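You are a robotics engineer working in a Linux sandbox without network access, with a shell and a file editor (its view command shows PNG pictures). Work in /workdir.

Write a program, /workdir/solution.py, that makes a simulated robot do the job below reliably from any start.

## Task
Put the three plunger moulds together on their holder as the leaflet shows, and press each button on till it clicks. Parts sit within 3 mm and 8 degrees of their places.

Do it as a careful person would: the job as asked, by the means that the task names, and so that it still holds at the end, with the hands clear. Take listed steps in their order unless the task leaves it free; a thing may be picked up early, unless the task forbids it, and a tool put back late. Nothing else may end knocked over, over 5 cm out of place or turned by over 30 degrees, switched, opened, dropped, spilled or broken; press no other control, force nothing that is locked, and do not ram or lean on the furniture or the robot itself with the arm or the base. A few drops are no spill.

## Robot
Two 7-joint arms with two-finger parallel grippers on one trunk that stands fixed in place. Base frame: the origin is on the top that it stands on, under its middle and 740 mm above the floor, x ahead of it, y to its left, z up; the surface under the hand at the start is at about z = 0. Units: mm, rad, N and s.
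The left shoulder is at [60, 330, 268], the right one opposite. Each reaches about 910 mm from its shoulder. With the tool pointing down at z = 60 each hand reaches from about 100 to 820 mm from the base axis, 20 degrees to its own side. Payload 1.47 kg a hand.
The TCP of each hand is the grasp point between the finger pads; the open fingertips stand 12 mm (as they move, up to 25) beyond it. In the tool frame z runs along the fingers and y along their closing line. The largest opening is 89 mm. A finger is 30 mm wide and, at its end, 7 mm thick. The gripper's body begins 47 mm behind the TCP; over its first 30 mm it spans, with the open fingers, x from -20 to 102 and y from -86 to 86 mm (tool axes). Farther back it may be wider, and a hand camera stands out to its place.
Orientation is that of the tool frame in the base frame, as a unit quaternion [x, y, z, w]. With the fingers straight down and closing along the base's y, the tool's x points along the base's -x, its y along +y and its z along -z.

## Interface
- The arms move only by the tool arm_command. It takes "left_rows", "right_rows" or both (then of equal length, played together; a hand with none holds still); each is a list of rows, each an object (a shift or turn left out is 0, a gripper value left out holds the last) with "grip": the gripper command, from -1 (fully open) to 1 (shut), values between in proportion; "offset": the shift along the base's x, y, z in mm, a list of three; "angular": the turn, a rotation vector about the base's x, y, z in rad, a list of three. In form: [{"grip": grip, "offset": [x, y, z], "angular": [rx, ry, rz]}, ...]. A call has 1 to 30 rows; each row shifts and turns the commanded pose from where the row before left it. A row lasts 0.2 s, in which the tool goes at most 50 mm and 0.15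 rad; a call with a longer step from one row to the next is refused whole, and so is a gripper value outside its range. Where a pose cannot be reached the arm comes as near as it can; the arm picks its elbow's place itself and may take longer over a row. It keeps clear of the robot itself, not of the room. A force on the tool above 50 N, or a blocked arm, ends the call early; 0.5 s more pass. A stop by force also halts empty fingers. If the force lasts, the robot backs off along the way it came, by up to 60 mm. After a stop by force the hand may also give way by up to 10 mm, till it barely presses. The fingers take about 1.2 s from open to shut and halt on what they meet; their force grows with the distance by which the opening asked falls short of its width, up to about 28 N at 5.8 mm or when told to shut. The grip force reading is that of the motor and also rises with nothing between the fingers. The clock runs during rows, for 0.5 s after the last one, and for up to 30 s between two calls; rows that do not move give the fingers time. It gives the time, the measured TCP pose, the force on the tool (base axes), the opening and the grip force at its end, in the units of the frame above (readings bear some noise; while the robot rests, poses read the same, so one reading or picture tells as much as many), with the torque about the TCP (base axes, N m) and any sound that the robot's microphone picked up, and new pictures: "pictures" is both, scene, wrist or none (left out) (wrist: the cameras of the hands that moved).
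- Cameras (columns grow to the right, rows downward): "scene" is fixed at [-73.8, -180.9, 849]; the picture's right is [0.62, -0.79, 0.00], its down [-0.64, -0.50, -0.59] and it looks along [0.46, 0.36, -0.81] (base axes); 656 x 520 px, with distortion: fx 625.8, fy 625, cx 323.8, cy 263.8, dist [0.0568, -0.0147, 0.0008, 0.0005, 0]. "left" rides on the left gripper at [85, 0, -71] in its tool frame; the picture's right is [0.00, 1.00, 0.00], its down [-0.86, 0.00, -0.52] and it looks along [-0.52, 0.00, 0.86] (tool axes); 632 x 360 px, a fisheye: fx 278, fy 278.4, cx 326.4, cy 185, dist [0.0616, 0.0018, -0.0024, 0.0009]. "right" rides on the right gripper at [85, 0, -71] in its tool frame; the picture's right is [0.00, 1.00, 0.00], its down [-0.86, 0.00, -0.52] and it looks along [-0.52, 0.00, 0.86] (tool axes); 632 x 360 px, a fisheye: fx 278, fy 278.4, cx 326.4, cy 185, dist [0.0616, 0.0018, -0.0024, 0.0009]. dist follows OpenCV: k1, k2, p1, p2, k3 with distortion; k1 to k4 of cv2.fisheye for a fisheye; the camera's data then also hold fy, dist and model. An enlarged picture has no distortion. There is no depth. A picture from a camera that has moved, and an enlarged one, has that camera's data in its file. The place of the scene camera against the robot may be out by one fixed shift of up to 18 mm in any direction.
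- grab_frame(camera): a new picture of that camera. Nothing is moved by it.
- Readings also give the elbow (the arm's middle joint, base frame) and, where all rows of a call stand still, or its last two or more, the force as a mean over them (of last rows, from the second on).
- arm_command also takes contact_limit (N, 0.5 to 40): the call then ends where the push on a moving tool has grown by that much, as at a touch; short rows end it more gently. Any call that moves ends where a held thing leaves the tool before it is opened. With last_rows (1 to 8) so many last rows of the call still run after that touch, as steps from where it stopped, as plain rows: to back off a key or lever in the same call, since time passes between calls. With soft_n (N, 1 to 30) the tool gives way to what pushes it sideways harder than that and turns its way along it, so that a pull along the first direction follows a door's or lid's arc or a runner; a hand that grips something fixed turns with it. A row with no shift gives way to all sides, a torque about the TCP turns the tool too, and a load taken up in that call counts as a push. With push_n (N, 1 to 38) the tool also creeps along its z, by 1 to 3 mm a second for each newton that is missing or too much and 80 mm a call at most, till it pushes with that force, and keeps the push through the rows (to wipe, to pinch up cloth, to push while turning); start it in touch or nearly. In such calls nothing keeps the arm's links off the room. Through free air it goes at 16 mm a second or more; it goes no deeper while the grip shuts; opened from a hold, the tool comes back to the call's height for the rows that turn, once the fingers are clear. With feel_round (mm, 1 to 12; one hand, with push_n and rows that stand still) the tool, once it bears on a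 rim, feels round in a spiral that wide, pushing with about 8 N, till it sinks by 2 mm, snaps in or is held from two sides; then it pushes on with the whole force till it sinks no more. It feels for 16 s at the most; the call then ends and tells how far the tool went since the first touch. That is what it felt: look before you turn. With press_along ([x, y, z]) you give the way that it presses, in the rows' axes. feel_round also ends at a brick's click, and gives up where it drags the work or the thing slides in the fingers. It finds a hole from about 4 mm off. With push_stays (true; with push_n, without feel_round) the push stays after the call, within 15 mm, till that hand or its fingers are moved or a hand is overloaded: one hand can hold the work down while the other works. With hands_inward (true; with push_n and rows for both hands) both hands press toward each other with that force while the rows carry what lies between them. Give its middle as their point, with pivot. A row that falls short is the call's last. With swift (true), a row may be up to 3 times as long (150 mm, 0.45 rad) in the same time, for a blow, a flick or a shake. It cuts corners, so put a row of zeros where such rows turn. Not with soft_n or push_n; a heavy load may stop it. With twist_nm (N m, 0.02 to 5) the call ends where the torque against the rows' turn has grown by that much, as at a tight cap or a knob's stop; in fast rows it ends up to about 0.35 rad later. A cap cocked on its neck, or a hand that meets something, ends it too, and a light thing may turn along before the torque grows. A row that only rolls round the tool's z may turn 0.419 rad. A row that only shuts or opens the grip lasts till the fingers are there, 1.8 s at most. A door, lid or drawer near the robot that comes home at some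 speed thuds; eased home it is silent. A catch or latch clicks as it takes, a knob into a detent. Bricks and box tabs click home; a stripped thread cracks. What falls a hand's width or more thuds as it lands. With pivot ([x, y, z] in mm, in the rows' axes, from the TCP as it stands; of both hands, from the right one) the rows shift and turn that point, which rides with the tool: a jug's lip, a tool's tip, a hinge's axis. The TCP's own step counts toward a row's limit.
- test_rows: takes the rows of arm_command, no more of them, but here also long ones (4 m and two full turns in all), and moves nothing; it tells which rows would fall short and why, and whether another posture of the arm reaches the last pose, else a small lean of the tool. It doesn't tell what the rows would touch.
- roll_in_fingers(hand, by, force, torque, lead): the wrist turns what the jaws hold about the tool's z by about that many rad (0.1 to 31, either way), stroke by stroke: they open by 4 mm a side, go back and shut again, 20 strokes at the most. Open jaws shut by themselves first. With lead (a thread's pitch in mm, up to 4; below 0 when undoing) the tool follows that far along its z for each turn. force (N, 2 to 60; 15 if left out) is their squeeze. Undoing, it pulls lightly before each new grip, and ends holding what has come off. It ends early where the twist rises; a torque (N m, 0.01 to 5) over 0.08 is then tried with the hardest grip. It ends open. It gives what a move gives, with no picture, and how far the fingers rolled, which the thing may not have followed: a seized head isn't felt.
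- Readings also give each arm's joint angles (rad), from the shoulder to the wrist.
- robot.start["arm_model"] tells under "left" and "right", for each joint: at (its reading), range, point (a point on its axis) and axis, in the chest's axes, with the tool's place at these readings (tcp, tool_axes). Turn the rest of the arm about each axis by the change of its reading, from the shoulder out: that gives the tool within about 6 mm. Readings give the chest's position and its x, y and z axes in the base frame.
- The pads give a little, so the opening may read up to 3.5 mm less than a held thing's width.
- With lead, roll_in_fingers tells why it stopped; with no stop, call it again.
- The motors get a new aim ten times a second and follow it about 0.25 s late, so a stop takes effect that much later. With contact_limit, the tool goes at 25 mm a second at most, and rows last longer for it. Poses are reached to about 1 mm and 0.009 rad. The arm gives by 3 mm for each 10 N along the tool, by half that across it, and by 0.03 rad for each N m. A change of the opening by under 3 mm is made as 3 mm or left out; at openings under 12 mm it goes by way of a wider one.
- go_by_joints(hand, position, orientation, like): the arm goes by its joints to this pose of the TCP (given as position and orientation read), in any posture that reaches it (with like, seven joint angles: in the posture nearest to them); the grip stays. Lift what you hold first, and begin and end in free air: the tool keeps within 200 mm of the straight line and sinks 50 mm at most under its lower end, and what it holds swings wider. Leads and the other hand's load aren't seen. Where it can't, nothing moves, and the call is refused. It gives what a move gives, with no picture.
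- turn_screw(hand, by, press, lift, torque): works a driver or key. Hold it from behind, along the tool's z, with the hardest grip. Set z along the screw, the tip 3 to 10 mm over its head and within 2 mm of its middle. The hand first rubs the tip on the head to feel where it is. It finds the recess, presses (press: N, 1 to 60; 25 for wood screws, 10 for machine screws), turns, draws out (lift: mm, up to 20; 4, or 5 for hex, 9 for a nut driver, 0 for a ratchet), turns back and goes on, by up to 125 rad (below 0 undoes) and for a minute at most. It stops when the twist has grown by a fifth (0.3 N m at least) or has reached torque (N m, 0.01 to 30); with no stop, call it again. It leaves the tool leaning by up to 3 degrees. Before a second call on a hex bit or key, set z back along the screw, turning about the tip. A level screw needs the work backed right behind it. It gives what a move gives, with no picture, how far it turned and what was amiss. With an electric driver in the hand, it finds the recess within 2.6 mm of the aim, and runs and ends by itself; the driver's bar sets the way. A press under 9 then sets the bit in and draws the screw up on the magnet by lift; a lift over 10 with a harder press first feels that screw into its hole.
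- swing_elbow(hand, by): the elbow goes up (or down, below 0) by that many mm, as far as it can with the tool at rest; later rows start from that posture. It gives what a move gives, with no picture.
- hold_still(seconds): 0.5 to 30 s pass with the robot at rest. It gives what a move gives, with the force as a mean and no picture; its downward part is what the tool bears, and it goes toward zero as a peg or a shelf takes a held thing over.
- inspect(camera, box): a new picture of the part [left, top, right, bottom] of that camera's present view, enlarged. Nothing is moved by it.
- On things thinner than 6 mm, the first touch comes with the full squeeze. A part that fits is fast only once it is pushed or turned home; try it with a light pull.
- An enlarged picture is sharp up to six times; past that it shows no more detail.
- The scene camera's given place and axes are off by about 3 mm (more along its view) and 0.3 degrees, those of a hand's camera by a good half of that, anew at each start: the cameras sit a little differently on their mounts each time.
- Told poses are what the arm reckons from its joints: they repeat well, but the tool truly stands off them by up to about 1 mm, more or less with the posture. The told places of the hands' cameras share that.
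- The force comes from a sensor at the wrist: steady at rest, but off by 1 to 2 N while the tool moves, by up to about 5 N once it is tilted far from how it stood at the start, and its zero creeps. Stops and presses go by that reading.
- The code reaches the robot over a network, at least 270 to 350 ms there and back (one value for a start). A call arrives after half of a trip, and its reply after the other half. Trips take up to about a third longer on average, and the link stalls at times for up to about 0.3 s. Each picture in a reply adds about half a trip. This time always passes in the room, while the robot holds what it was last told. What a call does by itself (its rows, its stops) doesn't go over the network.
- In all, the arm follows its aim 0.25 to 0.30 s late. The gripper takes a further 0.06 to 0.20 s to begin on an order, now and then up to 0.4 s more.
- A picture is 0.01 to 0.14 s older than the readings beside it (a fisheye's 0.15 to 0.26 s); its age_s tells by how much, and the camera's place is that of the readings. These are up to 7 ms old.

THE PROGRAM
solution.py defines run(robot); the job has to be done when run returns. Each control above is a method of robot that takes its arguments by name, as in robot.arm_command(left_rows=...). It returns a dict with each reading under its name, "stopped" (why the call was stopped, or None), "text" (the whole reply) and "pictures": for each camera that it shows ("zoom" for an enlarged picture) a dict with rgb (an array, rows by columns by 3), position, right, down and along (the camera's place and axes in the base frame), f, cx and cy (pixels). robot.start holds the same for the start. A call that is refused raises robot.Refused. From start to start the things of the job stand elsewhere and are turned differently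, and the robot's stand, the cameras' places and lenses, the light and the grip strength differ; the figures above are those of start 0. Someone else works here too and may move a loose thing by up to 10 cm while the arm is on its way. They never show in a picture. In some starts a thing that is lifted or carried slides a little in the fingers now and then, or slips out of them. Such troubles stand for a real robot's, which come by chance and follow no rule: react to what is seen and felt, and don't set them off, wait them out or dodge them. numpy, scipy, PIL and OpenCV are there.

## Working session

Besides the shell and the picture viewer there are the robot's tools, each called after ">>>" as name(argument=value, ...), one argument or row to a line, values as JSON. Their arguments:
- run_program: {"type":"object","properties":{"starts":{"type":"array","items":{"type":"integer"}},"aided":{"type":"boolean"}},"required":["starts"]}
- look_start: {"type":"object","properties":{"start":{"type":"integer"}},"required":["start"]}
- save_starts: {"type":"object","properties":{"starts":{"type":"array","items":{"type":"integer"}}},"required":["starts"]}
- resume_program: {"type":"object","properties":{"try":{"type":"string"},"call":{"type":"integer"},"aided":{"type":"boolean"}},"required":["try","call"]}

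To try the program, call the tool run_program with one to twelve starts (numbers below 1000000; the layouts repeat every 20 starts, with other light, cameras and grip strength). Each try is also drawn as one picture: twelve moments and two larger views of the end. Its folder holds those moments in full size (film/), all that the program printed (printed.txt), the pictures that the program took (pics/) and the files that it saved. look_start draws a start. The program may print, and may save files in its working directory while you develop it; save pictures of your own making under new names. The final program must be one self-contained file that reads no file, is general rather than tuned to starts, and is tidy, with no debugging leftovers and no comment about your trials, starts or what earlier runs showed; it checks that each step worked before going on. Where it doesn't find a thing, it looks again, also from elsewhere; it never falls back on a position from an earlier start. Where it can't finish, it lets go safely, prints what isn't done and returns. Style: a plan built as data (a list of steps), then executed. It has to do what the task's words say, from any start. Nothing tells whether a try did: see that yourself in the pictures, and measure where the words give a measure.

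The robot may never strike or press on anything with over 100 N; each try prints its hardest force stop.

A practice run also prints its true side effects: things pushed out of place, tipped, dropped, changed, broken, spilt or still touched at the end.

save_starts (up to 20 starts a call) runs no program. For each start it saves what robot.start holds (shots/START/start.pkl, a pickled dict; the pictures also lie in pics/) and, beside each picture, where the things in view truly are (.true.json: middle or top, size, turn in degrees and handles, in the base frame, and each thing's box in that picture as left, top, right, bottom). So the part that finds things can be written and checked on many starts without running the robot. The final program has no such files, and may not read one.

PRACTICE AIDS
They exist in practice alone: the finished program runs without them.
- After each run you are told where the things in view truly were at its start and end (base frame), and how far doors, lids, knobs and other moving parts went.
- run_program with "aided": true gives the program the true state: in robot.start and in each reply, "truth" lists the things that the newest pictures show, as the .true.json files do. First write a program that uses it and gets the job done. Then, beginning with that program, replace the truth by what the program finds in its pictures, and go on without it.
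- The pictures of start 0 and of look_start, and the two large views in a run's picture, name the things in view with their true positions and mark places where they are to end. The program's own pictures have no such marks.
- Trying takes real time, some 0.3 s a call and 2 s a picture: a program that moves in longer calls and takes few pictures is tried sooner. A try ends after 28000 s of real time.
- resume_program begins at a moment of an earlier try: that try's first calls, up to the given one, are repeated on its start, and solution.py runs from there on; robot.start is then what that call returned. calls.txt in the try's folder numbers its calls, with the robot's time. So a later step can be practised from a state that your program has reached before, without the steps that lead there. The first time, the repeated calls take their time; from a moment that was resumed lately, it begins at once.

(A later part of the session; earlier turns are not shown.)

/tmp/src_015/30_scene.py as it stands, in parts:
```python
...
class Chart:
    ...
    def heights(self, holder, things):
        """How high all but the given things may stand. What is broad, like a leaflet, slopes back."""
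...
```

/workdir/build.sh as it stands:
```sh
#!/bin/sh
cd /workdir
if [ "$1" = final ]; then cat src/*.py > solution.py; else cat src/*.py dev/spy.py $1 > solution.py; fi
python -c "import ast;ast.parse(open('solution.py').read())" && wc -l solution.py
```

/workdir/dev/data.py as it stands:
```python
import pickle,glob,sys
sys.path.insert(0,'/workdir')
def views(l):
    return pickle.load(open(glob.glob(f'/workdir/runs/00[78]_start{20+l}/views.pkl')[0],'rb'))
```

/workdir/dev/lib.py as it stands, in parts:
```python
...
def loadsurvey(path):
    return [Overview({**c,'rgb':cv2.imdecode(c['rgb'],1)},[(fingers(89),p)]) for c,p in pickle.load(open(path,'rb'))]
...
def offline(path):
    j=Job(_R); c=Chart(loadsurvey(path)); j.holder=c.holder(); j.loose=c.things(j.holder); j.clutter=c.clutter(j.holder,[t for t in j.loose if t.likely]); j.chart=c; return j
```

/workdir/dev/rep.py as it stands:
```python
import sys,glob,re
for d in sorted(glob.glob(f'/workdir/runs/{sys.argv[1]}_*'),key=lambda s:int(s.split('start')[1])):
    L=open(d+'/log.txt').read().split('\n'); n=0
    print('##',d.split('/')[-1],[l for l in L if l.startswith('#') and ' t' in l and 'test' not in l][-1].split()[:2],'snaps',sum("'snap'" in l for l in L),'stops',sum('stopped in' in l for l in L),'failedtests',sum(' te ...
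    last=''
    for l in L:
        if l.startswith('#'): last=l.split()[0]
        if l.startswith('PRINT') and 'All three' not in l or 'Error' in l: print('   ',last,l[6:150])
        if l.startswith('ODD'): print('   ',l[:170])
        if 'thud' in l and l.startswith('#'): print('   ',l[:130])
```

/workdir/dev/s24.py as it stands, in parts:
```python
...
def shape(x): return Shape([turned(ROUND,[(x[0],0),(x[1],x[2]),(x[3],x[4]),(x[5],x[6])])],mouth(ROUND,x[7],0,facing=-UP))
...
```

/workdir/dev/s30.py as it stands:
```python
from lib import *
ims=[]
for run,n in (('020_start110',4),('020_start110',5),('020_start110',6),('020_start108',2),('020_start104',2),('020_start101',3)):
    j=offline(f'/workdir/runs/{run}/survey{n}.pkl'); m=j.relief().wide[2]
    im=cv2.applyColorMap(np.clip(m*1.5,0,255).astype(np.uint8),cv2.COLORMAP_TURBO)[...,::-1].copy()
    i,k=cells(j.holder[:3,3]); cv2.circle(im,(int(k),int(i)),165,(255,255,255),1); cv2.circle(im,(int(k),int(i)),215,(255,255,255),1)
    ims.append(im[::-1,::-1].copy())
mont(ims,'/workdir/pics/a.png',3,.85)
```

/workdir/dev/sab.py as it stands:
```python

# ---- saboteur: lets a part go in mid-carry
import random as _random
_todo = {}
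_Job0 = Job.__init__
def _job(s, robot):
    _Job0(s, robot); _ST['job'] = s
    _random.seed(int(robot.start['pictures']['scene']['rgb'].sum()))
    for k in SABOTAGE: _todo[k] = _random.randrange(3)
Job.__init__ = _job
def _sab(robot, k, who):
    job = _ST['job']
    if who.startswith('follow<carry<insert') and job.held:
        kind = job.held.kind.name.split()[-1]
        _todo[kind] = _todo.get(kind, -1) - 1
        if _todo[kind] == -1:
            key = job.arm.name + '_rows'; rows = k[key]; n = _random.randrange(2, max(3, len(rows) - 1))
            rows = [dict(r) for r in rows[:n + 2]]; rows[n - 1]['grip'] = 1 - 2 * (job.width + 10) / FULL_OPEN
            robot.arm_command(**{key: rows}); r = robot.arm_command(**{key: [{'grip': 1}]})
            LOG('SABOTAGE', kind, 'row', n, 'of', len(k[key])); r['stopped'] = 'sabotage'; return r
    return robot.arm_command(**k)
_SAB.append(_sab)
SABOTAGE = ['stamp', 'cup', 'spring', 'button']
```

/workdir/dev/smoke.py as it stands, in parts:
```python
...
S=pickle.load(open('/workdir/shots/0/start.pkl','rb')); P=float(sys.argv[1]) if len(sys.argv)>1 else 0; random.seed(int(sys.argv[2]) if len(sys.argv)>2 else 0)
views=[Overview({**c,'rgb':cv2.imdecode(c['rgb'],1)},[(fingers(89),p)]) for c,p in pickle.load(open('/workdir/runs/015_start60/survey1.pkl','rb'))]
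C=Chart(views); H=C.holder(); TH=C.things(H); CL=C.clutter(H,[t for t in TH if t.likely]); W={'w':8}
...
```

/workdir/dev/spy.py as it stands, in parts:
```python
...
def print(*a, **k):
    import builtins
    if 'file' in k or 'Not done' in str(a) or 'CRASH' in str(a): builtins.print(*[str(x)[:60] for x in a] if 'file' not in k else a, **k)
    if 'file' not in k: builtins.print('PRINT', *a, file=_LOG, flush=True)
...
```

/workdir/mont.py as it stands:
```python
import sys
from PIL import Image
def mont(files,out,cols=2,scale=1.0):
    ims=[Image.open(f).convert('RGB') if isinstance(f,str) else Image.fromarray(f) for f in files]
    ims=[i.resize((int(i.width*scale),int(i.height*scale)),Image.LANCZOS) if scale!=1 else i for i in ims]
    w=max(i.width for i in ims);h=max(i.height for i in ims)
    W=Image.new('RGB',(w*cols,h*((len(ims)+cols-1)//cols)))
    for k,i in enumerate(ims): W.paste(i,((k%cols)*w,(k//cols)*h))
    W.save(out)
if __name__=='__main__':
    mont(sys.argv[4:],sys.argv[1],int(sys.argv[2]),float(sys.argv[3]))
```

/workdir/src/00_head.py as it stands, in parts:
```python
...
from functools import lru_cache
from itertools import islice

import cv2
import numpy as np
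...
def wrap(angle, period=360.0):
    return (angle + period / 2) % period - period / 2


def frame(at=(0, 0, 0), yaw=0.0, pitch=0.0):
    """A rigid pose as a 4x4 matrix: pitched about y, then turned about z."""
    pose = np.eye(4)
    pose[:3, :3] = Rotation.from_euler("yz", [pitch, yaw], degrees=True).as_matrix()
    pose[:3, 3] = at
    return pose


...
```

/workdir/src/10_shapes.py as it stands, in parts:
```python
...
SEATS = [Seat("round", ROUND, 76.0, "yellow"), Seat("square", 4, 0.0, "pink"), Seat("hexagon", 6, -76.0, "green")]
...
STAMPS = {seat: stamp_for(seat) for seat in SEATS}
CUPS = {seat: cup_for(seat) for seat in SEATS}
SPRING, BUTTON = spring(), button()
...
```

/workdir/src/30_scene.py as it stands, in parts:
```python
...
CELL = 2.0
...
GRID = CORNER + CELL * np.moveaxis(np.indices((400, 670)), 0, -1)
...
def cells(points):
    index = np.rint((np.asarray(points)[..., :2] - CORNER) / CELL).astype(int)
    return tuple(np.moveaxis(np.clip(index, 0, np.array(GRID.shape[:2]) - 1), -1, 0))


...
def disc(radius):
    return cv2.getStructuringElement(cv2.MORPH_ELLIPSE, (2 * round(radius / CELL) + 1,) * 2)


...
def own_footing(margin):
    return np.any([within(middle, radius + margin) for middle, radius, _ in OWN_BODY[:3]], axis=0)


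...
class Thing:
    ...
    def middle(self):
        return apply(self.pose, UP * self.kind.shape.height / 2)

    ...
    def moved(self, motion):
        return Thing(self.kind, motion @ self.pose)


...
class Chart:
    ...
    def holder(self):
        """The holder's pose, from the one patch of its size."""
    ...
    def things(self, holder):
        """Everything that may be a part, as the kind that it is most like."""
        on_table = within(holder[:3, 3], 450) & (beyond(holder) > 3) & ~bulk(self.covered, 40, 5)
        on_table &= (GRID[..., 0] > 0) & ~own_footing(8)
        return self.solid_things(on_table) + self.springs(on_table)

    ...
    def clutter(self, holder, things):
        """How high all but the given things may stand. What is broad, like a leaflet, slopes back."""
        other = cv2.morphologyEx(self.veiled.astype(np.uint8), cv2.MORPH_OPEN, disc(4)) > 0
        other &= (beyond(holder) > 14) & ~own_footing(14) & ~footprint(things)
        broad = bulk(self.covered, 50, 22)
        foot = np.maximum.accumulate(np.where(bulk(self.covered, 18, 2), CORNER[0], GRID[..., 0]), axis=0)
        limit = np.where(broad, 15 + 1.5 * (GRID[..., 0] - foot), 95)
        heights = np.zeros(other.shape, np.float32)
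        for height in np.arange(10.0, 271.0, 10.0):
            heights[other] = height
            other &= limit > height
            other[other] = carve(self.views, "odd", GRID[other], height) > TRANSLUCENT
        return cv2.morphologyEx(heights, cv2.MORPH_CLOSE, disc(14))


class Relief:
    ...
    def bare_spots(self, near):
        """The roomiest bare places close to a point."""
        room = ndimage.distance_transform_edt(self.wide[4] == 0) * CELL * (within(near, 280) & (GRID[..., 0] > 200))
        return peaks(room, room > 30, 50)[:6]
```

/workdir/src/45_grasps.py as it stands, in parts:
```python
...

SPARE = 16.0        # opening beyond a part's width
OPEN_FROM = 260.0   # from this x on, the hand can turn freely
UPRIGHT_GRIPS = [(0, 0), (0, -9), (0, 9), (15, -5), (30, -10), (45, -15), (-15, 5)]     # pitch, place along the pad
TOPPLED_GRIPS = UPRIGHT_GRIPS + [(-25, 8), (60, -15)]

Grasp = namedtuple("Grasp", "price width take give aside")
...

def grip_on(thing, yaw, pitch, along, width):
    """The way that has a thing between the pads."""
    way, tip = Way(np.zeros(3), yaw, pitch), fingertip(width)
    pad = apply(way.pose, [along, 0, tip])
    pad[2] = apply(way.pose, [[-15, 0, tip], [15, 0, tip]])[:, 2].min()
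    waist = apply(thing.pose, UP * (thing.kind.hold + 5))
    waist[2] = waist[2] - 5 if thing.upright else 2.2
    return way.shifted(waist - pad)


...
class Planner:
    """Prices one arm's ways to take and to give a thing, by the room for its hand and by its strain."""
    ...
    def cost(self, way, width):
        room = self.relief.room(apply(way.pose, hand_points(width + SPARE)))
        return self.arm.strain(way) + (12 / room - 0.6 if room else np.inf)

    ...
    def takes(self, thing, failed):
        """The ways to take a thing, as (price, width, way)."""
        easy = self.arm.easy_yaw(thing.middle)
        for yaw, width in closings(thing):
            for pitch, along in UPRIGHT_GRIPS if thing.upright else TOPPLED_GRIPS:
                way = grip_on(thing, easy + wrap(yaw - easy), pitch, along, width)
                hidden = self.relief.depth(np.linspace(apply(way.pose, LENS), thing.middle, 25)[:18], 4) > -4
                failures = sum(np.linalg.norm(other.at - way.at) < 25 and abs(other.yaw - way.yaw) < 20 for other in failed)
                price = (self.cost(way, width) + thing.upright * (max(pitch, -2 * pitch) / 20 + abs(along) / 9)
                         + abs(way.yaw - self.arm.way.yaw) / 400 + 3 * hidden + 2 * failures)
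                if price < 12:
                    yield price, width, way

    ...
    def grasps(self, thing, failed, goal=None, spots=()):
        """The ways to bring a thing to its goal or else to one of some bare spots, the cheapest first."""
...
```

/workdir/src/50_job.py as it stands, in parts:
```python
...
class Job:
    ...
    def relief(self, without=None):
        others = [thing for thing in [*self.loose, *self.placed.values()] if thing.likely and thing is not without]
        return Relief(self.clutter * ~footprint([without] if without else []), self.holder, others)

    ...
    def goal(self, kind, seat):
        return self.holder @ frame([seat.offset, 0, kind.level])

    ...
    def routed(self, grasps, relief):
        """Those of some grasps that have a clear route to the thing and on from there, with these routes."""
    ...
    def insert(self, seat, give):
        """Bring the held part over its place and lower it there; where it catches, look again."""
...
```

View /workdir/pics/a.png

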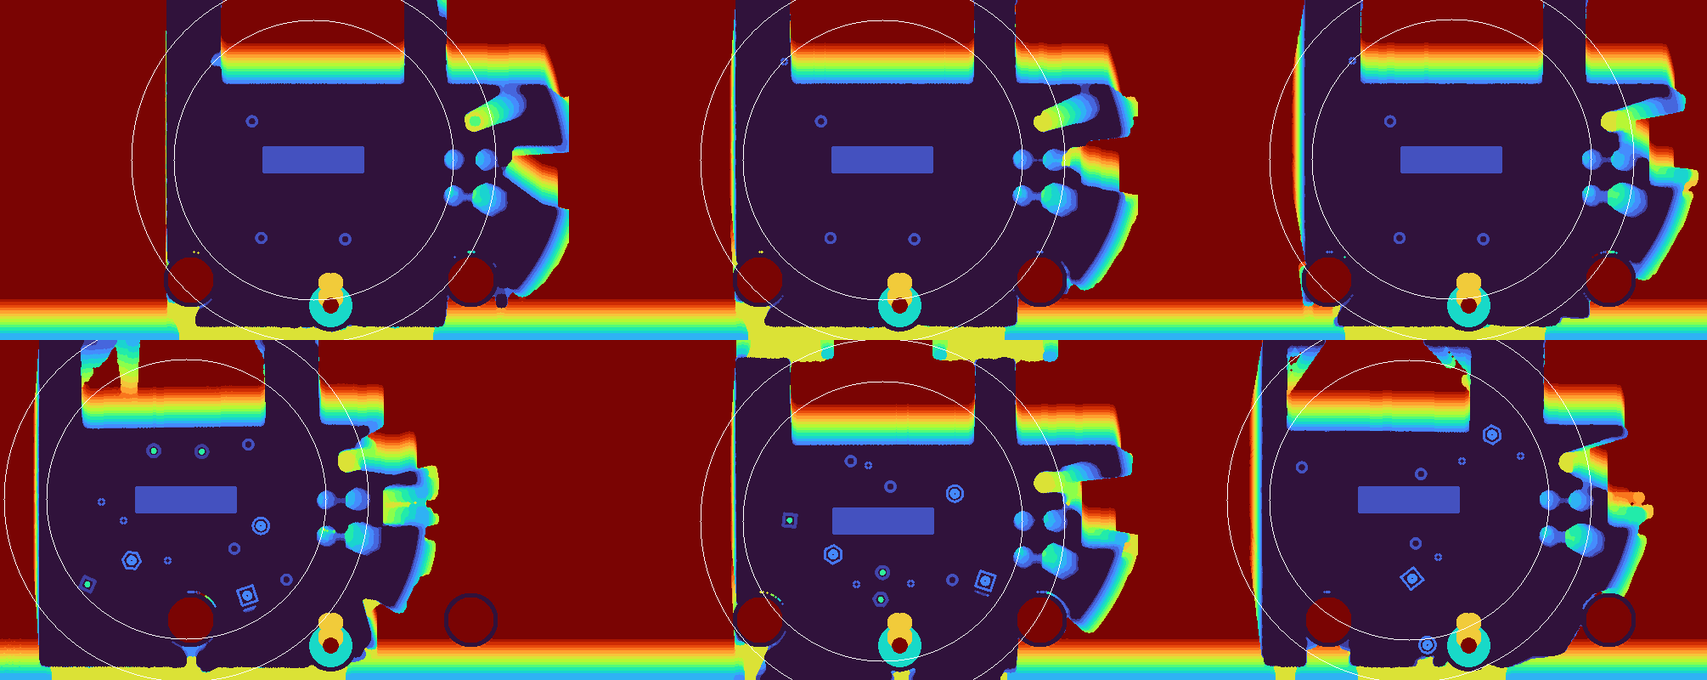

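```bash
cd /workdir/dev; python - <<'E'
from lib import *
ims=[]
for run in ('020_start110','020_start108','020_start104','020_start101','020_start113','020_start116'):
    v=loadsurvey(f'/workdir/runs/{run}/survey2.pkl'); ims.append((255*(v[7].cam['rgb']/255.)**.7).astype(np.uint8))
mont(ims,'/workdir/pics/a.png',3,.9)
E
```

```text
(no output)
```

View /workdir/pics/a.png

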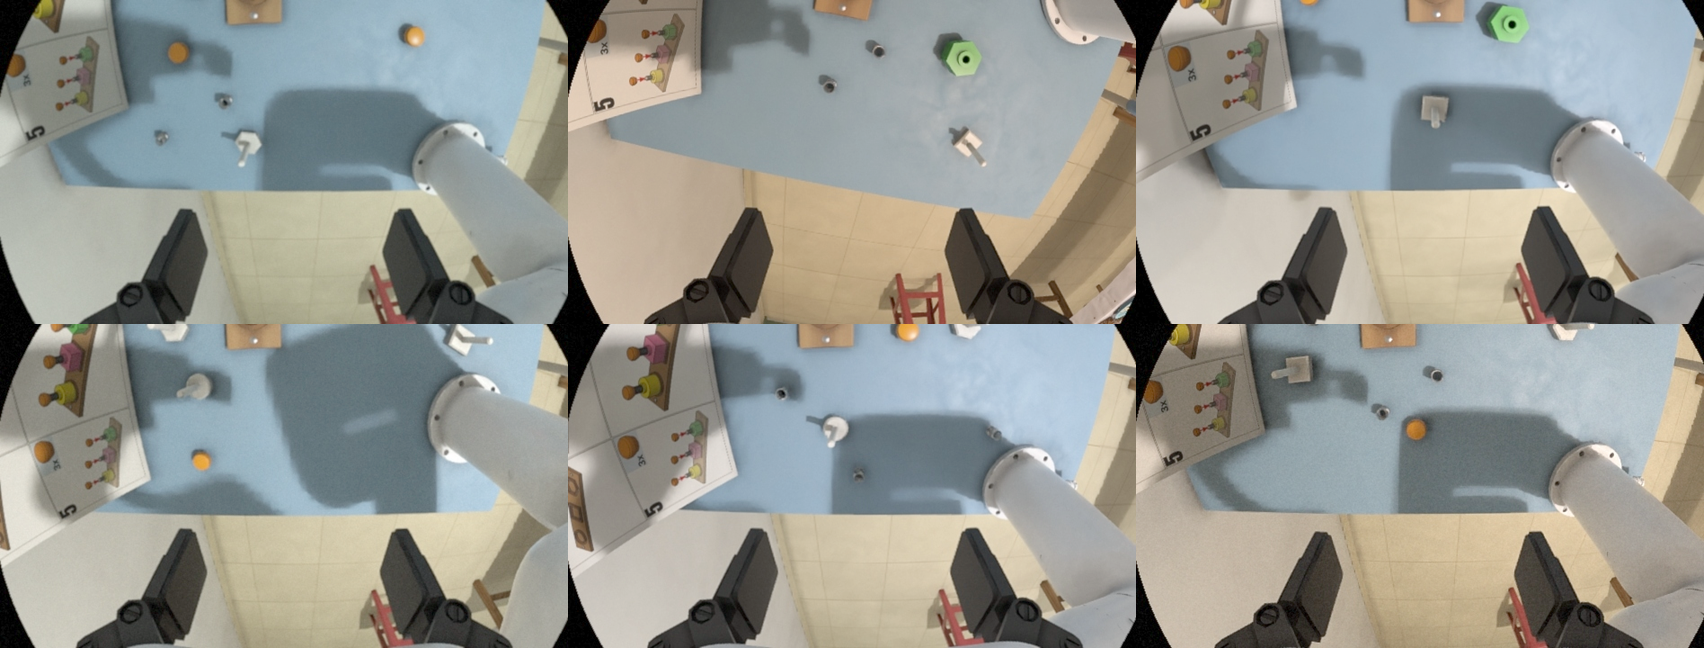

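```bash
cd /workdir; python - <<'E'
import sys; sys.path.insert(0,'/tmp'); from sub import sub
sub('src/45_grasps.py','''UPRIGHT_GRIPS = [(0, 0), (0, -9), (0, 9), (15, -5), (30, -10), (45, -15), (-15, 5)]     # pitch, place along the pad
TOPPLED_GRIPS = UPRIGHT_GRIPS + [(-25, 8), (60, -15)]
''','''PITCHES = (0, 15, 30, 45, -15)
SLIDES = (0, -9, 9)  # how far along the pads a part may be taken from its best place
''')
sub('src/45_grasps.py','''SPARE = 16.0        # opening beyond a part's width
OPEN_FROM = 260.0   # from this x on, the hand can turn freely
PITCHES = (0, 15, 30, 45, -15)
SLIDES = (0, -9, 9)  # how far''','''SPARE = 16.0            # opening beyond a part's width
OPEN_FROM = 260.0       # from this x on, the hand can turn freely
PITCHES = (0, 15, 30, 45, -15)
SLIDES = (0, -9, 9)     # how far''')
sub('src/45_grasps.py','''def grip_on(thing, yaw, pitch, along, width):''','''def grip_on(thing, yaw, pitch, slide, width):''')
sub('src/45_grasps.py','''[along, 0, tip]''','''[np.clip(slide - pitch / 3, -15, 15), 0, tip]''')
sub('src/45_grasps.py','''            for pitch, along in UPRIGHT_GRIPS if thing.upright else TOPPLED_GRIPS:
                way = grip_on(thing, easy + wrap(yaw - easy), pitch, along, width)
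''','''            for pitch in PITCHES if thing.upright else (*PITCHES, -25, 60):
                ways = {slide: grip_on(thing, easy + wrap(yaw - easy), pitch, slide, width) for slide in SLIDES}
                price, way = min(((self.cost(way, width) + bool(slide), way) for slide, way in ways.items()), key=first)
''')
sub('src/45_grasps.py','''                price = (self.cost(way, width) + thing.upright * (max(pitch, -2 * pitch) / 20 + abs(along) / 9)
                         + abs(way.yaw - self.arm.way.yaw) / 400 + 3 * hidden + 2 * failures)
                if price < 12:''','''                price += (thing.upright * max(pitch, -2 * pitch) / 15 + abs(way.yaw - self.arm.way.yaw) / 400
                          + 3 * hidden + 2 * failures)
                if price < 16:''')
sub('src/45_grasps.py','key=first)','key=itemgetter(0))')
sub('src/00_head.py','''from itertools import islice
''','''from itertools import islice
from operator import itemgetter
''')
sub('src/30_scene.py','''        return cv2.morphologyEx(heights, cv2.MORPH_CLOSE, disc(14))''','''        table_end = GRID[0, (~self.veiled).sum(axis=0) > 50, 1].max()
        heights[GRID[..., 1] > table_end - 4] = 0.5     # open air: no hindrance, but no place to set things either
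        return cv2.morphologyEx(heights, cv2.MORPH_CLOSE, disc(14))''')
E
cd dev; python s30.py; cat > s31.py <<'E'
from lib import *
for n in (3,4,5,6,7,8):
    j=offline(f'/workdir/runs/020_start110/survey{n}.pkl')
    t=min([t for t in j.loose if t.kind is SPRING],key=lambda t:np.linalg.norm(t.middle[:2]-[573,273]))
    for s in SEATS:
        for k in (STAMPS[s],CUPS[s]): j.placed[k,s]=Thing(k,j.goal(k,s),1,True)
    rel=j.relief(without=t); t0=time.time(); G=Planner(j.arm,rel).grasps(t,[],j.goal(SPRING,SEATS[2])); dt=time.time()-t0
    print(n,t.middle,round(t.score,2),'%.1fs'%dt,[(round(float(g.price),1),round(g.take.yaw),g.take.pitch) for g,_,_ in j.routed(G,rel)])
E
python s31.py; cp ../pics/a.png ../pics/b.png; python s20.py | cut -c1-150
```

```text
3 [576.   274.     9.98] 0.53 0.2s [(5.4, -90, -15), (6.8, -105, -15), (7.0, -75, -15)]
4 [574.   272.     9.98] 0.42 0.2s []
5 [574.   272.     9.98] 0.61 0.2s [(6.9, -90, -15)]
6 [576.   274.     9.98] 0.6 0.2s [(5.4, -90, -15), (6.8, -105, -15), (7.0, -75, -15)]
7 [574.   272.     9.98] 0.42 0.2s []
8 [574.   272.     9.98] 0.59 0.2s [(6.9, -90, -15), (10.0, -75, -15)]
100 round cup [208.   -86.    15.03] 0.23261223206161538
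6
left 19 [(np.float64(7.0), -236, 15), (np.float64(0.9), -146, 0), (np.float64(0.7), -146, 15), (np.float64(0.8), -146, 30), (np.float64(1.0), -146, 45
right 19 [(np.float64(7.5), -236, 15), (np.float64(0.8), -146, 0), (np.float64(5.7), -146, 15), (np.float64(11.1), -146, 30), (np.float64(14.6), -146,
93 spring [414.    90.     9.98] 0.5953264023815323
6
left 11 [(np.float64(3.5), -48, 15), (np.float64(3.7), -48, 30), (np.float64(4.3), -48, 45), (np.float64(1.5), -318, 15), (np.float64(1.6), -318, 30),
right 11 [(np.float64(0.6), -48, 15), (np.float64(0.6), -48, 30), (np.float64(1.2), -48, 45), (np.float64(4.1), 42, 15), (np.float64(4.4), 42, 30), (n
96 spring [352.   170.     9.98] 0.10317419272088199
6
left 9 [(np.float64(4.6), -270, 30), (np.float64(5.7), -270, 45), (np.float64(11.2), -255, 30), (np.float64(10.5), -255, 45), (np.float64(7.0), -90, 0
right 8 [(np.float64(8.6), -270, 30), (np.float64(15.1), -270, 45), (np.float64(10.3), -255, 30), (np.float64(13.4), -255, 45), (np.float64(6.6), -90,
94 button [514.87 189.64   7.45] 0.7063826910048766
6
left 2 [(np.float64(6.8), -360, 0), (np.float64(8.0), -360, 15)] 2
right 2 [(np.float64(4.1), 0, 0), (np.float64(9.8), 0, 15)] 2
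91 round cup [17.71 91.13 16.07] 0.47737108165504016
6
left 4 [(np.float64(13.5), -150, -15), (np.float64(8.8), -135, 0), (np.float64(13.6), -330, 30), (np.float64(14.0), -330, 45)] 4
right 8 [(np.float64(5.8), -150, -15), (np.float64(3.7), -135, 0), (np.float64(8.7), -135, -15), (np.float64(4.6), 30, 30), (np.float64(5.8), 30, 45),
```

View /workdir/pics/b.png

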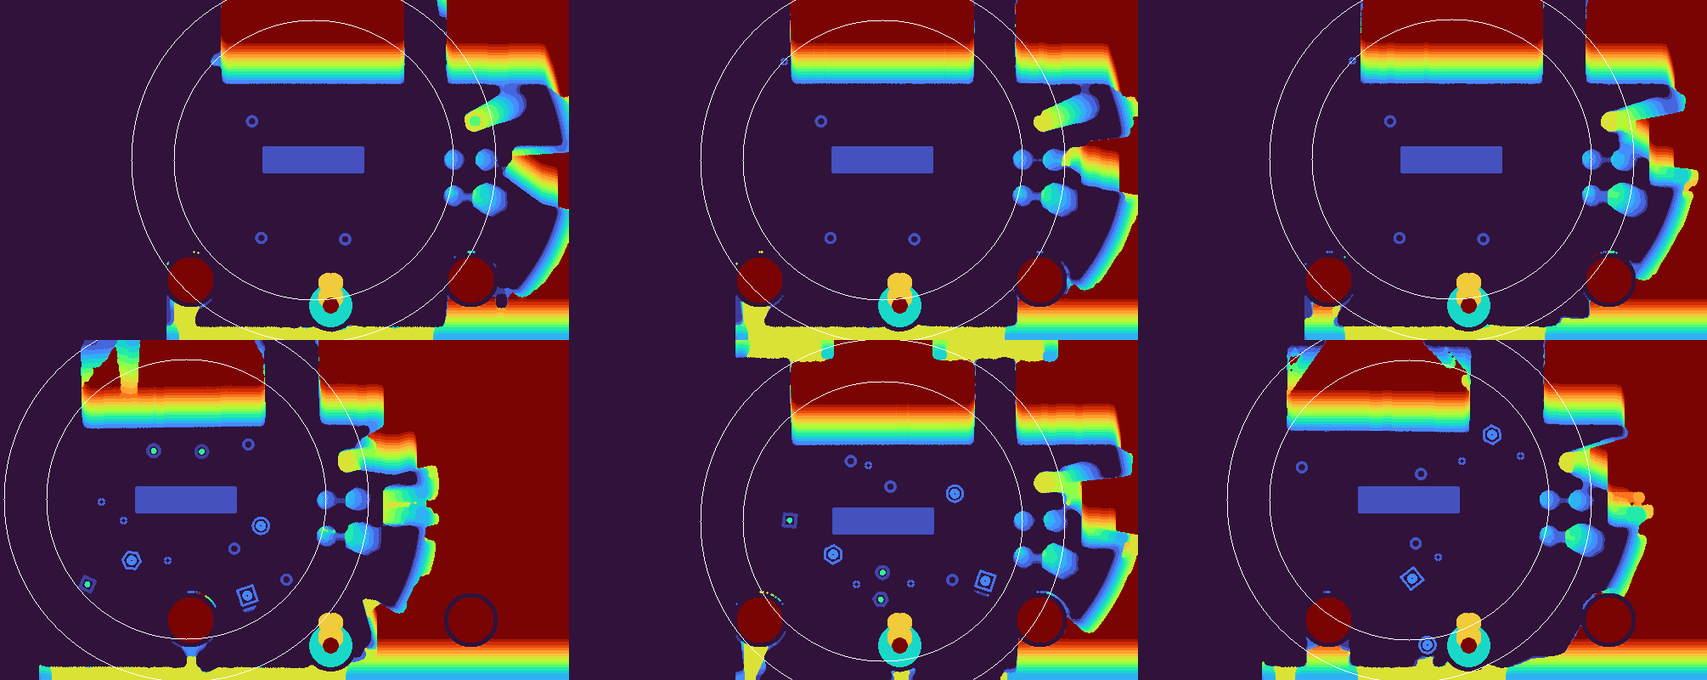

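```bash
cd /workdir; python - <<'E'
import sys; sys.path.insert(0,'/tmp'); from sub import sub
sub('src/45_grasps.py','PITCHES = (0, 15, 30, 45, -15)','PITCHES = (0, 15, 30, 45, -15, -25)')
sub('src/45_grasps.py','(*PITCHES, -25, 60)','(*PITCHES, 60)')
E
cd dev; cat > s32.py <<'E'
from lib import *
from multiprocessing import Pool
cv2.setNumThreads(1)
def one(p):
    rng=np.random.default_rng(1); j=offline(p); out=[]
    order=lambda t:['stamp','cup','spring','button'].index(t.kind.name.split()[-1])
    parts=sorted([t for t in j.loose if t.likely],key=order); n=0
    for rep in range(int(sys.argv[1])):
      for idx,t in enumerate(parts):
        o=order(t); j.loose=[x for x in parts if order(x)>=o and x is not t]; j.placed={}
        for s in SEATS:
            for k in (STAMPS[s],CUPS[s],SPRING)[:o]: j.placed[k,s]=Thing(k,j.goal(k,s),1,True)
        rel=j.relief(); free=ndimage.distance_transform_edt(rel.wide[2]==0)*CELL+2
        for _ in range(50):
            a=rng.uniform(0,7); m=t.moved(frame(rng.uniform(50,100)*np.array([np.cos(a),np.sin(a),0])))
            if free[cells(m.middle)]>t.kind.shape.radius+10: break
        else: continue
        n+=1; seat=next((s for s in SEATS if s.name in t.kind.name),SEATS[1]); j.loose.append(m); ok=None
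        for goal in (j.goal(t.kind,seat),None):
            for nm,arm in j.arms.items():
                G=Planner(arm,rel).grasps(m,[],goal,rel.bare_spots(j.holder[:3,3]) if goal is None else [])
                g=next(j.routed(G,rel),None)
                if g and (ok is None or g[0].price<ok): ok=g[0].price
                if ok is not None and ok<4: break
            if ok is not None: break
        if ok is None or ok>9: out.append('%s%s(%d,%d;rel %d,%d;gap %d)'%('NONE ' if ok is None else '%.0f '%ok,t.kind.name,*m.middle[:2],*(m.middle-j.holder[:3,3])[:2],free[cells(m.middle)]-t.kind.shape.radius))
    return p.split('/')[-2],n,out
P={}
for p in sorted(glob.glob('/workdir/runs/01[89]_*/survey2.pkl')+glob.glob('/workdir/runs/020_*/survey2.pkl')): P[int(p.split('start')[1].split('/')[0])%20]=p
R=Pool(2).map(one,list(P.values()))
for r in R:
    if r[2]: print(*r)
print(sum(r[1] for r in R),sum('NONE' in x for r in R for x in r[2]))
E
time python s32.py 4; grep -h "SURVEY" ../runs/020_start101/log.txt | cut -c1-200; grep -A8 "^== round cup" ../runs/020_start101/log.txt | grep "==\|grasp" | cut -c1-150
```

```text
018_start82 48 ['10 button(556,-243;rel 212,-285;gap 23)']
020_start107 48 ['NONE button(388,-347;rel 45,-387;gap 11)']
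852 1
SURVEY [342.4 140.5  -0.2  89.8   0. ] square cup(157,133;0)0.48 hexagon cup(495,-54;0)0.51 round cup(73,57;0)0.51 square stamp(94,228;0)0.46 round stamp(434,225;0)0.43 round stamp(410,297;0)0.50 butt
SURVEY [342.4 140.5  -0.2  89.8   0. ] square cup(157,133;0)0.47 hexagon cup(496,-54;0)0.55 round cup(1,97;0)0.48 button(240,124;0)0.68 button(419,393;0)0.78 button(403,112;0)0.70 spring(446,-122;0)0.
== round cup [73.5 57.  14.9]
   grasp left price 2.6 w 37.4 (yaw -120 pitch 0) (yaw -127 pitch -0)  cpu 16
== round cup [74.5 56.8 14. ]
   grasp left price 1.9 w 37.4 (yaw -135 pitch 0) (yaw -127 pitch -0)  cpu 16
== round cup [ 1.1 97.3 15.4]
   grasp right price 3.7 w 37.4 (yaw -150 pitch 0) (yaw -132 pitch -0)  cpu 20
== round cup [ 2.1 97.6 14.1]
   grasp right price 3.6 w 37.4 (yaw -150 pitch 0) (yaw -132 pitch -0)  cpu 21
real	7m5.634s
user	14m3.621s
sys	0m1.069s
```

```bash
cd /workdir; python - <<'E'
import sys; sys.path.insert(0,'/tmp'); from sub import sub
sub('src/30_scene.py','(GRID[..., 0] > 0) & ~own_footing(8)','(GRID[..., 0] > -36) & ~own_footing(8)')
E
cd dev; sed -i 's/survey1.pkl/survey2.pkl/' s15.py; python s15.py '020*' '018*' | cut -c1-190; cd ..; ./build.sh; python dev/smoke.py; python dev/smoke.py 0.08 2 | tail -2
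```

```text
018_start69 17s bu0.65 cu0.46 sp0.56 st0.35  | 7 false: roucup(294,-312)0.22 hexcup(208,-240)0.19 sprspr(246,-318)0.17
018_start74 12s bu0.74 cu0.55 sp0.57 st0.44  | 5 false: roucup(342,-316)0.27 hexcup(256,-240)0.22 rousta(436,-310)0.11
018_start77 11s bu0.71 cu0.51 sp0.57 st0.36  | 5 false: roucup(344,-364)0.27 hexcup(260,-290)0.21 sprspr(188,68)0.18
018_start78 15s bu0.78 cu0.55 sp0.73 st0.42  | 5 false: roucup(342,-316)0.28 hexcup(258,-240)0.20 sprspr(292,-318)0.17
018_start79 12s bu0.71 cu0.45 sp0.57 st0.44  | 5 false: roucup(344,-312)0.25 hexcup(258,-238)0.20 sprspr(80,-72)0.16
018_start80 11s bu0.73 cu0.46 sp0.52 st0.41  | 8 false: roucup(342,-264)0.21 sprspr(178,60)0.20 hexcup(256,-190)0.20
018_start81 14s bu0.68 cu0.49 sp0.68 st0.38  | 7 false: roucup(344,-266)0.28 sprspr(118,230)0.22 hexcup(258,-192)0.20
018_start82 12s bu0.76 cu0.42 sp0.57 st0.38  | 3 false: roucup(342,-364)0.27 hexcup(258,-290)0.20 squsta(444,-368)0.13
018_start84 20s bu0.72 cu0.51 sp0.55 st0.40  | 12 false: roucup(292,-366)0.22 hexcup(208,-290)0.19 sprspr(130,44)0.18
018_start85 14s bu0.68 cu0.45 sp0.81 st0.40  | 3 false: roucup(342,-368)0.26 hexcup(256,-292)0.22 squsta(444,-374)0.12
018_start87 11s bu0.68 cu0.53 sp0.53 st0.40  | 4 false: roucup(344,-366)0.26 hexcup(258,-292)0.23 squsta(446,-374)0.12
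018_start88 17s bu0.73 cu0.45 sp0.69 st0.39  | 6 false: sprspr(80,-14)0.27 sprspr(166,572)0.26 roucup(342,-64)0.20
020_start101 12s bu0.74 cu0.47 sp0.57 st0.43  | 7 false: roucup(342,-266)0.24 hexcup(256,-190)0.21 sprspr(76,-74)0.16
020_start104 14s bu0.72 cu0.51 sp0.51 st0.42  | 11 false: roucup(294,-366)0.21 hexcup(208,-292)0.19 sprspr(192,32)0.17
020_start105 12s bu0.63 cu0.43 sp0.54 st0.28  | 4 false: hexcup(256,-290)0.26 roucup(342,-368)0.25 squsta(442,-372)0.14
020_start107 12s bu0.66 cu0.47 sp0.65 st0.33  | 3 false: roucup(344,-364)0.28 hexcup(258,-292)0.20 squsta(446,-372)0.10
020_start108 12s bu0.67 cu0.50 sp0.74 st0.42  | 7 false: sprspr(76,-14)0.30 roucup(344,-64)0.20 hexcup(258,10)0.19
020_start110 12s bu0.72 cu0.47 sp0.58 st0.45  | 3 false: roucup(344,-364)0.26 hexcup(258,-290)0.21 squsta(446,-372)0.12
020_start113 14s bu0.75 cu0.42 sp0.66 st0.39  | 8 false: sprspr(128,254)0.51 roucup(340,-366)0.26 hexcup(256,-290)0.22
020_start116 5s bu0.53 cu0.43 sp0.72 st0.29  | 6 false: roucup(346,-362)0.26 sprspr(166,0)0.18 hexcup(260,-290)0.17
020_start119 5s bu0.65 cu0.46 sp0.62 st0.39  | 6 false: roucup(344,-316)0.24 hexcup(258,-242)0.20 sprspr(292,-320)0.14
020_start85 15s bu0.67 cu0.46 sp0.72 st0.27  | 4 false: roucup(342,-370)0.24 hexcup(258,-292)0.20 squsta(444,-372)0.12
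1349 solution.py
calls 150
calls 202
```

>>> run_program(
  starts=[110,130],
  aided=true,
)

```text
start 110: the program ran to its end; ended at 490 s after 302 calls; force stops 0; side effects: none; picture: runs/021_start110/film.png
truly, at the start (base frame, mm): round stamp middle [407.0, 106.0, 32.0], turned -62.0 degrees; round mould cup middle [407.0, -223.0, 15.0], turned -36.0 degrees; mould spring middle [479.0, 295.0, 10.0], turned -93.0 degrees; square stamp middle [263.0, -88.0, 32.0], turned 28.0 degrees; square mould cup middle [237.0, -3.0, 15.0], turned 19.0 degrees; mould spring middle [382.0, 248.0, 10.0], turned -122.0 degrees; hexagon stamp middle [358.0, 304.0, 32.0], turned 24.0 degrees; hexagon mould cup middle [419.0, -56.0, 15.0], turned 114.0 degrees; mould spring middle [228.0, -202.0, 10.0], turned 41.0 degrees; mould button middle [157.0, -35.0, 8.0], turned -80.0 degrees; mould button middle [160.0, 163.0, 8.0], turned -69.0 degrees; mould button middle [434.0, 185.0, 8.0], turned -175.0 degrees; leaflet middle [622.0, 40.0, 133.0], turned -90.0 degrees; press barrel middle [433.0, -340.0, 44.0], turned -90.0 degrees; press die middle [343.0, -290.0, 4.0], turned -90.0 degrees; press die middle [258.0, -290.0, 4.0], turned -90.0 degrees
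truly, at the end (base frame, mm): round stamp middle [343.0, 115.0, 42.0], turned -56.0 degrees; round mould cup middle [343.0, 115.0, 30.0], turned -29.0 degrees; mould spring middle [343.0, 115.0, 55.0], turned -95.0 degrees; square stamp middle [343.0, 41.0, 42.0], turned 0.0 degrees; square mould cup middle [343.0, 40.0, 30.0], turned 0.0 degrees; mould spring middle [344.0, -35.0, 55.0], turned -121.0 degrees; hexagon stamp middle [343.0, -35.0, 42.0], turned 30.0 degrees; hexagon mould cup middle [343.0, -35.0, 30.0], turned 91.0 degrees; mould spring middle [342.0, 40.0, 55.0], turned 37.0 degrees; mould button middle [343.0, -35.0, 74.0], turned -87.0 degrees; mould button middle [343.0, 41.0, 74.0], turned -73.0 degrees; mould button middle [343.0, 115.0, 74.0], turned -168.0 degrees; leaflet middle [622.0, -490.0, 133.0], turned -90.0 degrees; press piston middle [338.0, -605.0, 35.0], turned -90.0 degrees; press barrel middle [433.0, -340.0, 44.0], turned -90.0 degrees; press die middle [343.0, -365.0, 4.0], turned -90.0 degrees

start 130: the program ran to its end; ended at 473 s after 301 calls; force stops 0; side effects: none; picture: runs/021_start130/film.png
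truly, at the start (base frame, mm): round stamp middle [407.0, 107.0, 32.0], turned -62.0 degrees; round mould cup middle [407.0, -222.0, 15.0], turned -36.0 degrees; mould spring middle [479.0, 296.0, 10.0], turned -93.0 degrees; square stamp middle [263.0, -88.0, 32.0], turned 28.0 degrees; square mould cup middle [237.0, -3.0, 15.0], turned 19.0 degrees; mould spring middle [381.0, 248.0, 10.0], turned -122.0 degrees; hexagon stamp middle [358.0, 304.0, 32.0], turned 24.0 degrees; hexagon mould cup middle [419.0, -56.0, 15.0], turned 114.0 degrees; mould spring middle [228.0, -202.0, 10.0], turned 41.0 degrees; mould button middle [157.0, -35.0, 8.0], turned -80.0 degrees; mould button middle [160.0, 163.0, 8.0], turned -69.0 degrees; mould button middle [434.0, 185.0, 8.0], turned -175.0 degrees; leaflet middle [622.0, 40.0, 133.0], turned -90.0 degrees; press barrel middle [433.0, -340.0, 44.0], turned -90.0 degrees; press die middle [343.0, -290.0, 4.0], turned -90.0 degrees; press die middle [343.0, -365.0, 4.0], turned -90.0 degrees
truly, at the end (base frame, mm): round stamp middle [344.0, 116.0, 42.0], turned -54.0 degrees; round mould cup middle [344.0, 116.0, 30.0], turned -57.0 degrees; mould spring middle [344.0, -35.0, 55.0], turned -98.0 degrees; square stamp middle [344.0, 40.0, 42.0], turned 0.0 degrees; square mould cup middle [343.0, 40.0, 30.0], turned 0.0 degrees; mould spring middle [343.0, 40.0, 55.0], turned -126.0 degrees; hexagon stamp middle [343.0, -36.0, 42.0], turned 30.0 degrees; hexagon mould cup middle [343.0, -35.0, 30.0], turned 90.0 degrees; mould spring middle [345.0, 115.0, 55.0], turned 27.0 degrees; mould button middle [343.0, -36.0, 74.0], turned -87.0 degrees; mould button middle [344.0, 40.0, 74.0], turned -69.0 degrees;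 mould button middle [344.0, 116.0, 74.0], turned 178.0 degrees; leaflet middle [622.0, -490.0, 133.0], turned -90.0 degrees; press piston middle [338.0, -605.0, 35.0], turned -90.0 degrees; press barrel middle [433.0, -340.0, 44.0], turned -90.0 degrees; press die middle [343.0, -365.0, 4.0], turned -90.0 degrees
```

```bash
cd /workdir; python dev/rep.py 021; grep "^== spring" -A3 runs/021_start110/log.txt | grep "==\|grasp" | cut -c1-120; ./build.sh dev/sab.py
```

```text
## 021_start110 ['#302', 't490'] snaps 3 stops 2 failedtests 0 surveys 2
    #225 To put a button on the square mould: the button has moved.
## 021_start130 ['#301', 't473'] snaps 3 stops 2 failedtests 0 surveys 2
    #164 To put a spring on the square mould: the spring has moved.
== spring [480. 292.  10.]
   grasp left price 1.1 w 13.0 (yaw -270 pitch 0) (yaw -262 pitch -0)  cpu 21
== spring [478.4 294.9  10.2]
   grasp left price 1.0 w 13.2 (yaw -261 pitch 0) (yaw -262 pitch -0)  cpu 24
== spring [ 228. -202.   10.]
   grasp left price 1.0 w 13.0 (yaw -270 pitch 0) (yaw -271 pitch -0)  cpu 26
== spring [ 228.2 -201.1   10.1]
   grasp left price 1.0 w 13.0 (yaw -269 pitch 0) (yaw -271 pitch -0)  cpu 30
== spring [380. 248.  10.]
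   grasp left price 1.0 w 13.0 (yaw -270 pitch 0) (yaw -277 pitch -0)  cpu 32
== spring [381.5 247.8   9.9]
   grasp left price 1.0 w 13.2 (yaw -249 pitch 0) (yaw -247 pitch -0)  cpu 36
1372 solution.py
```

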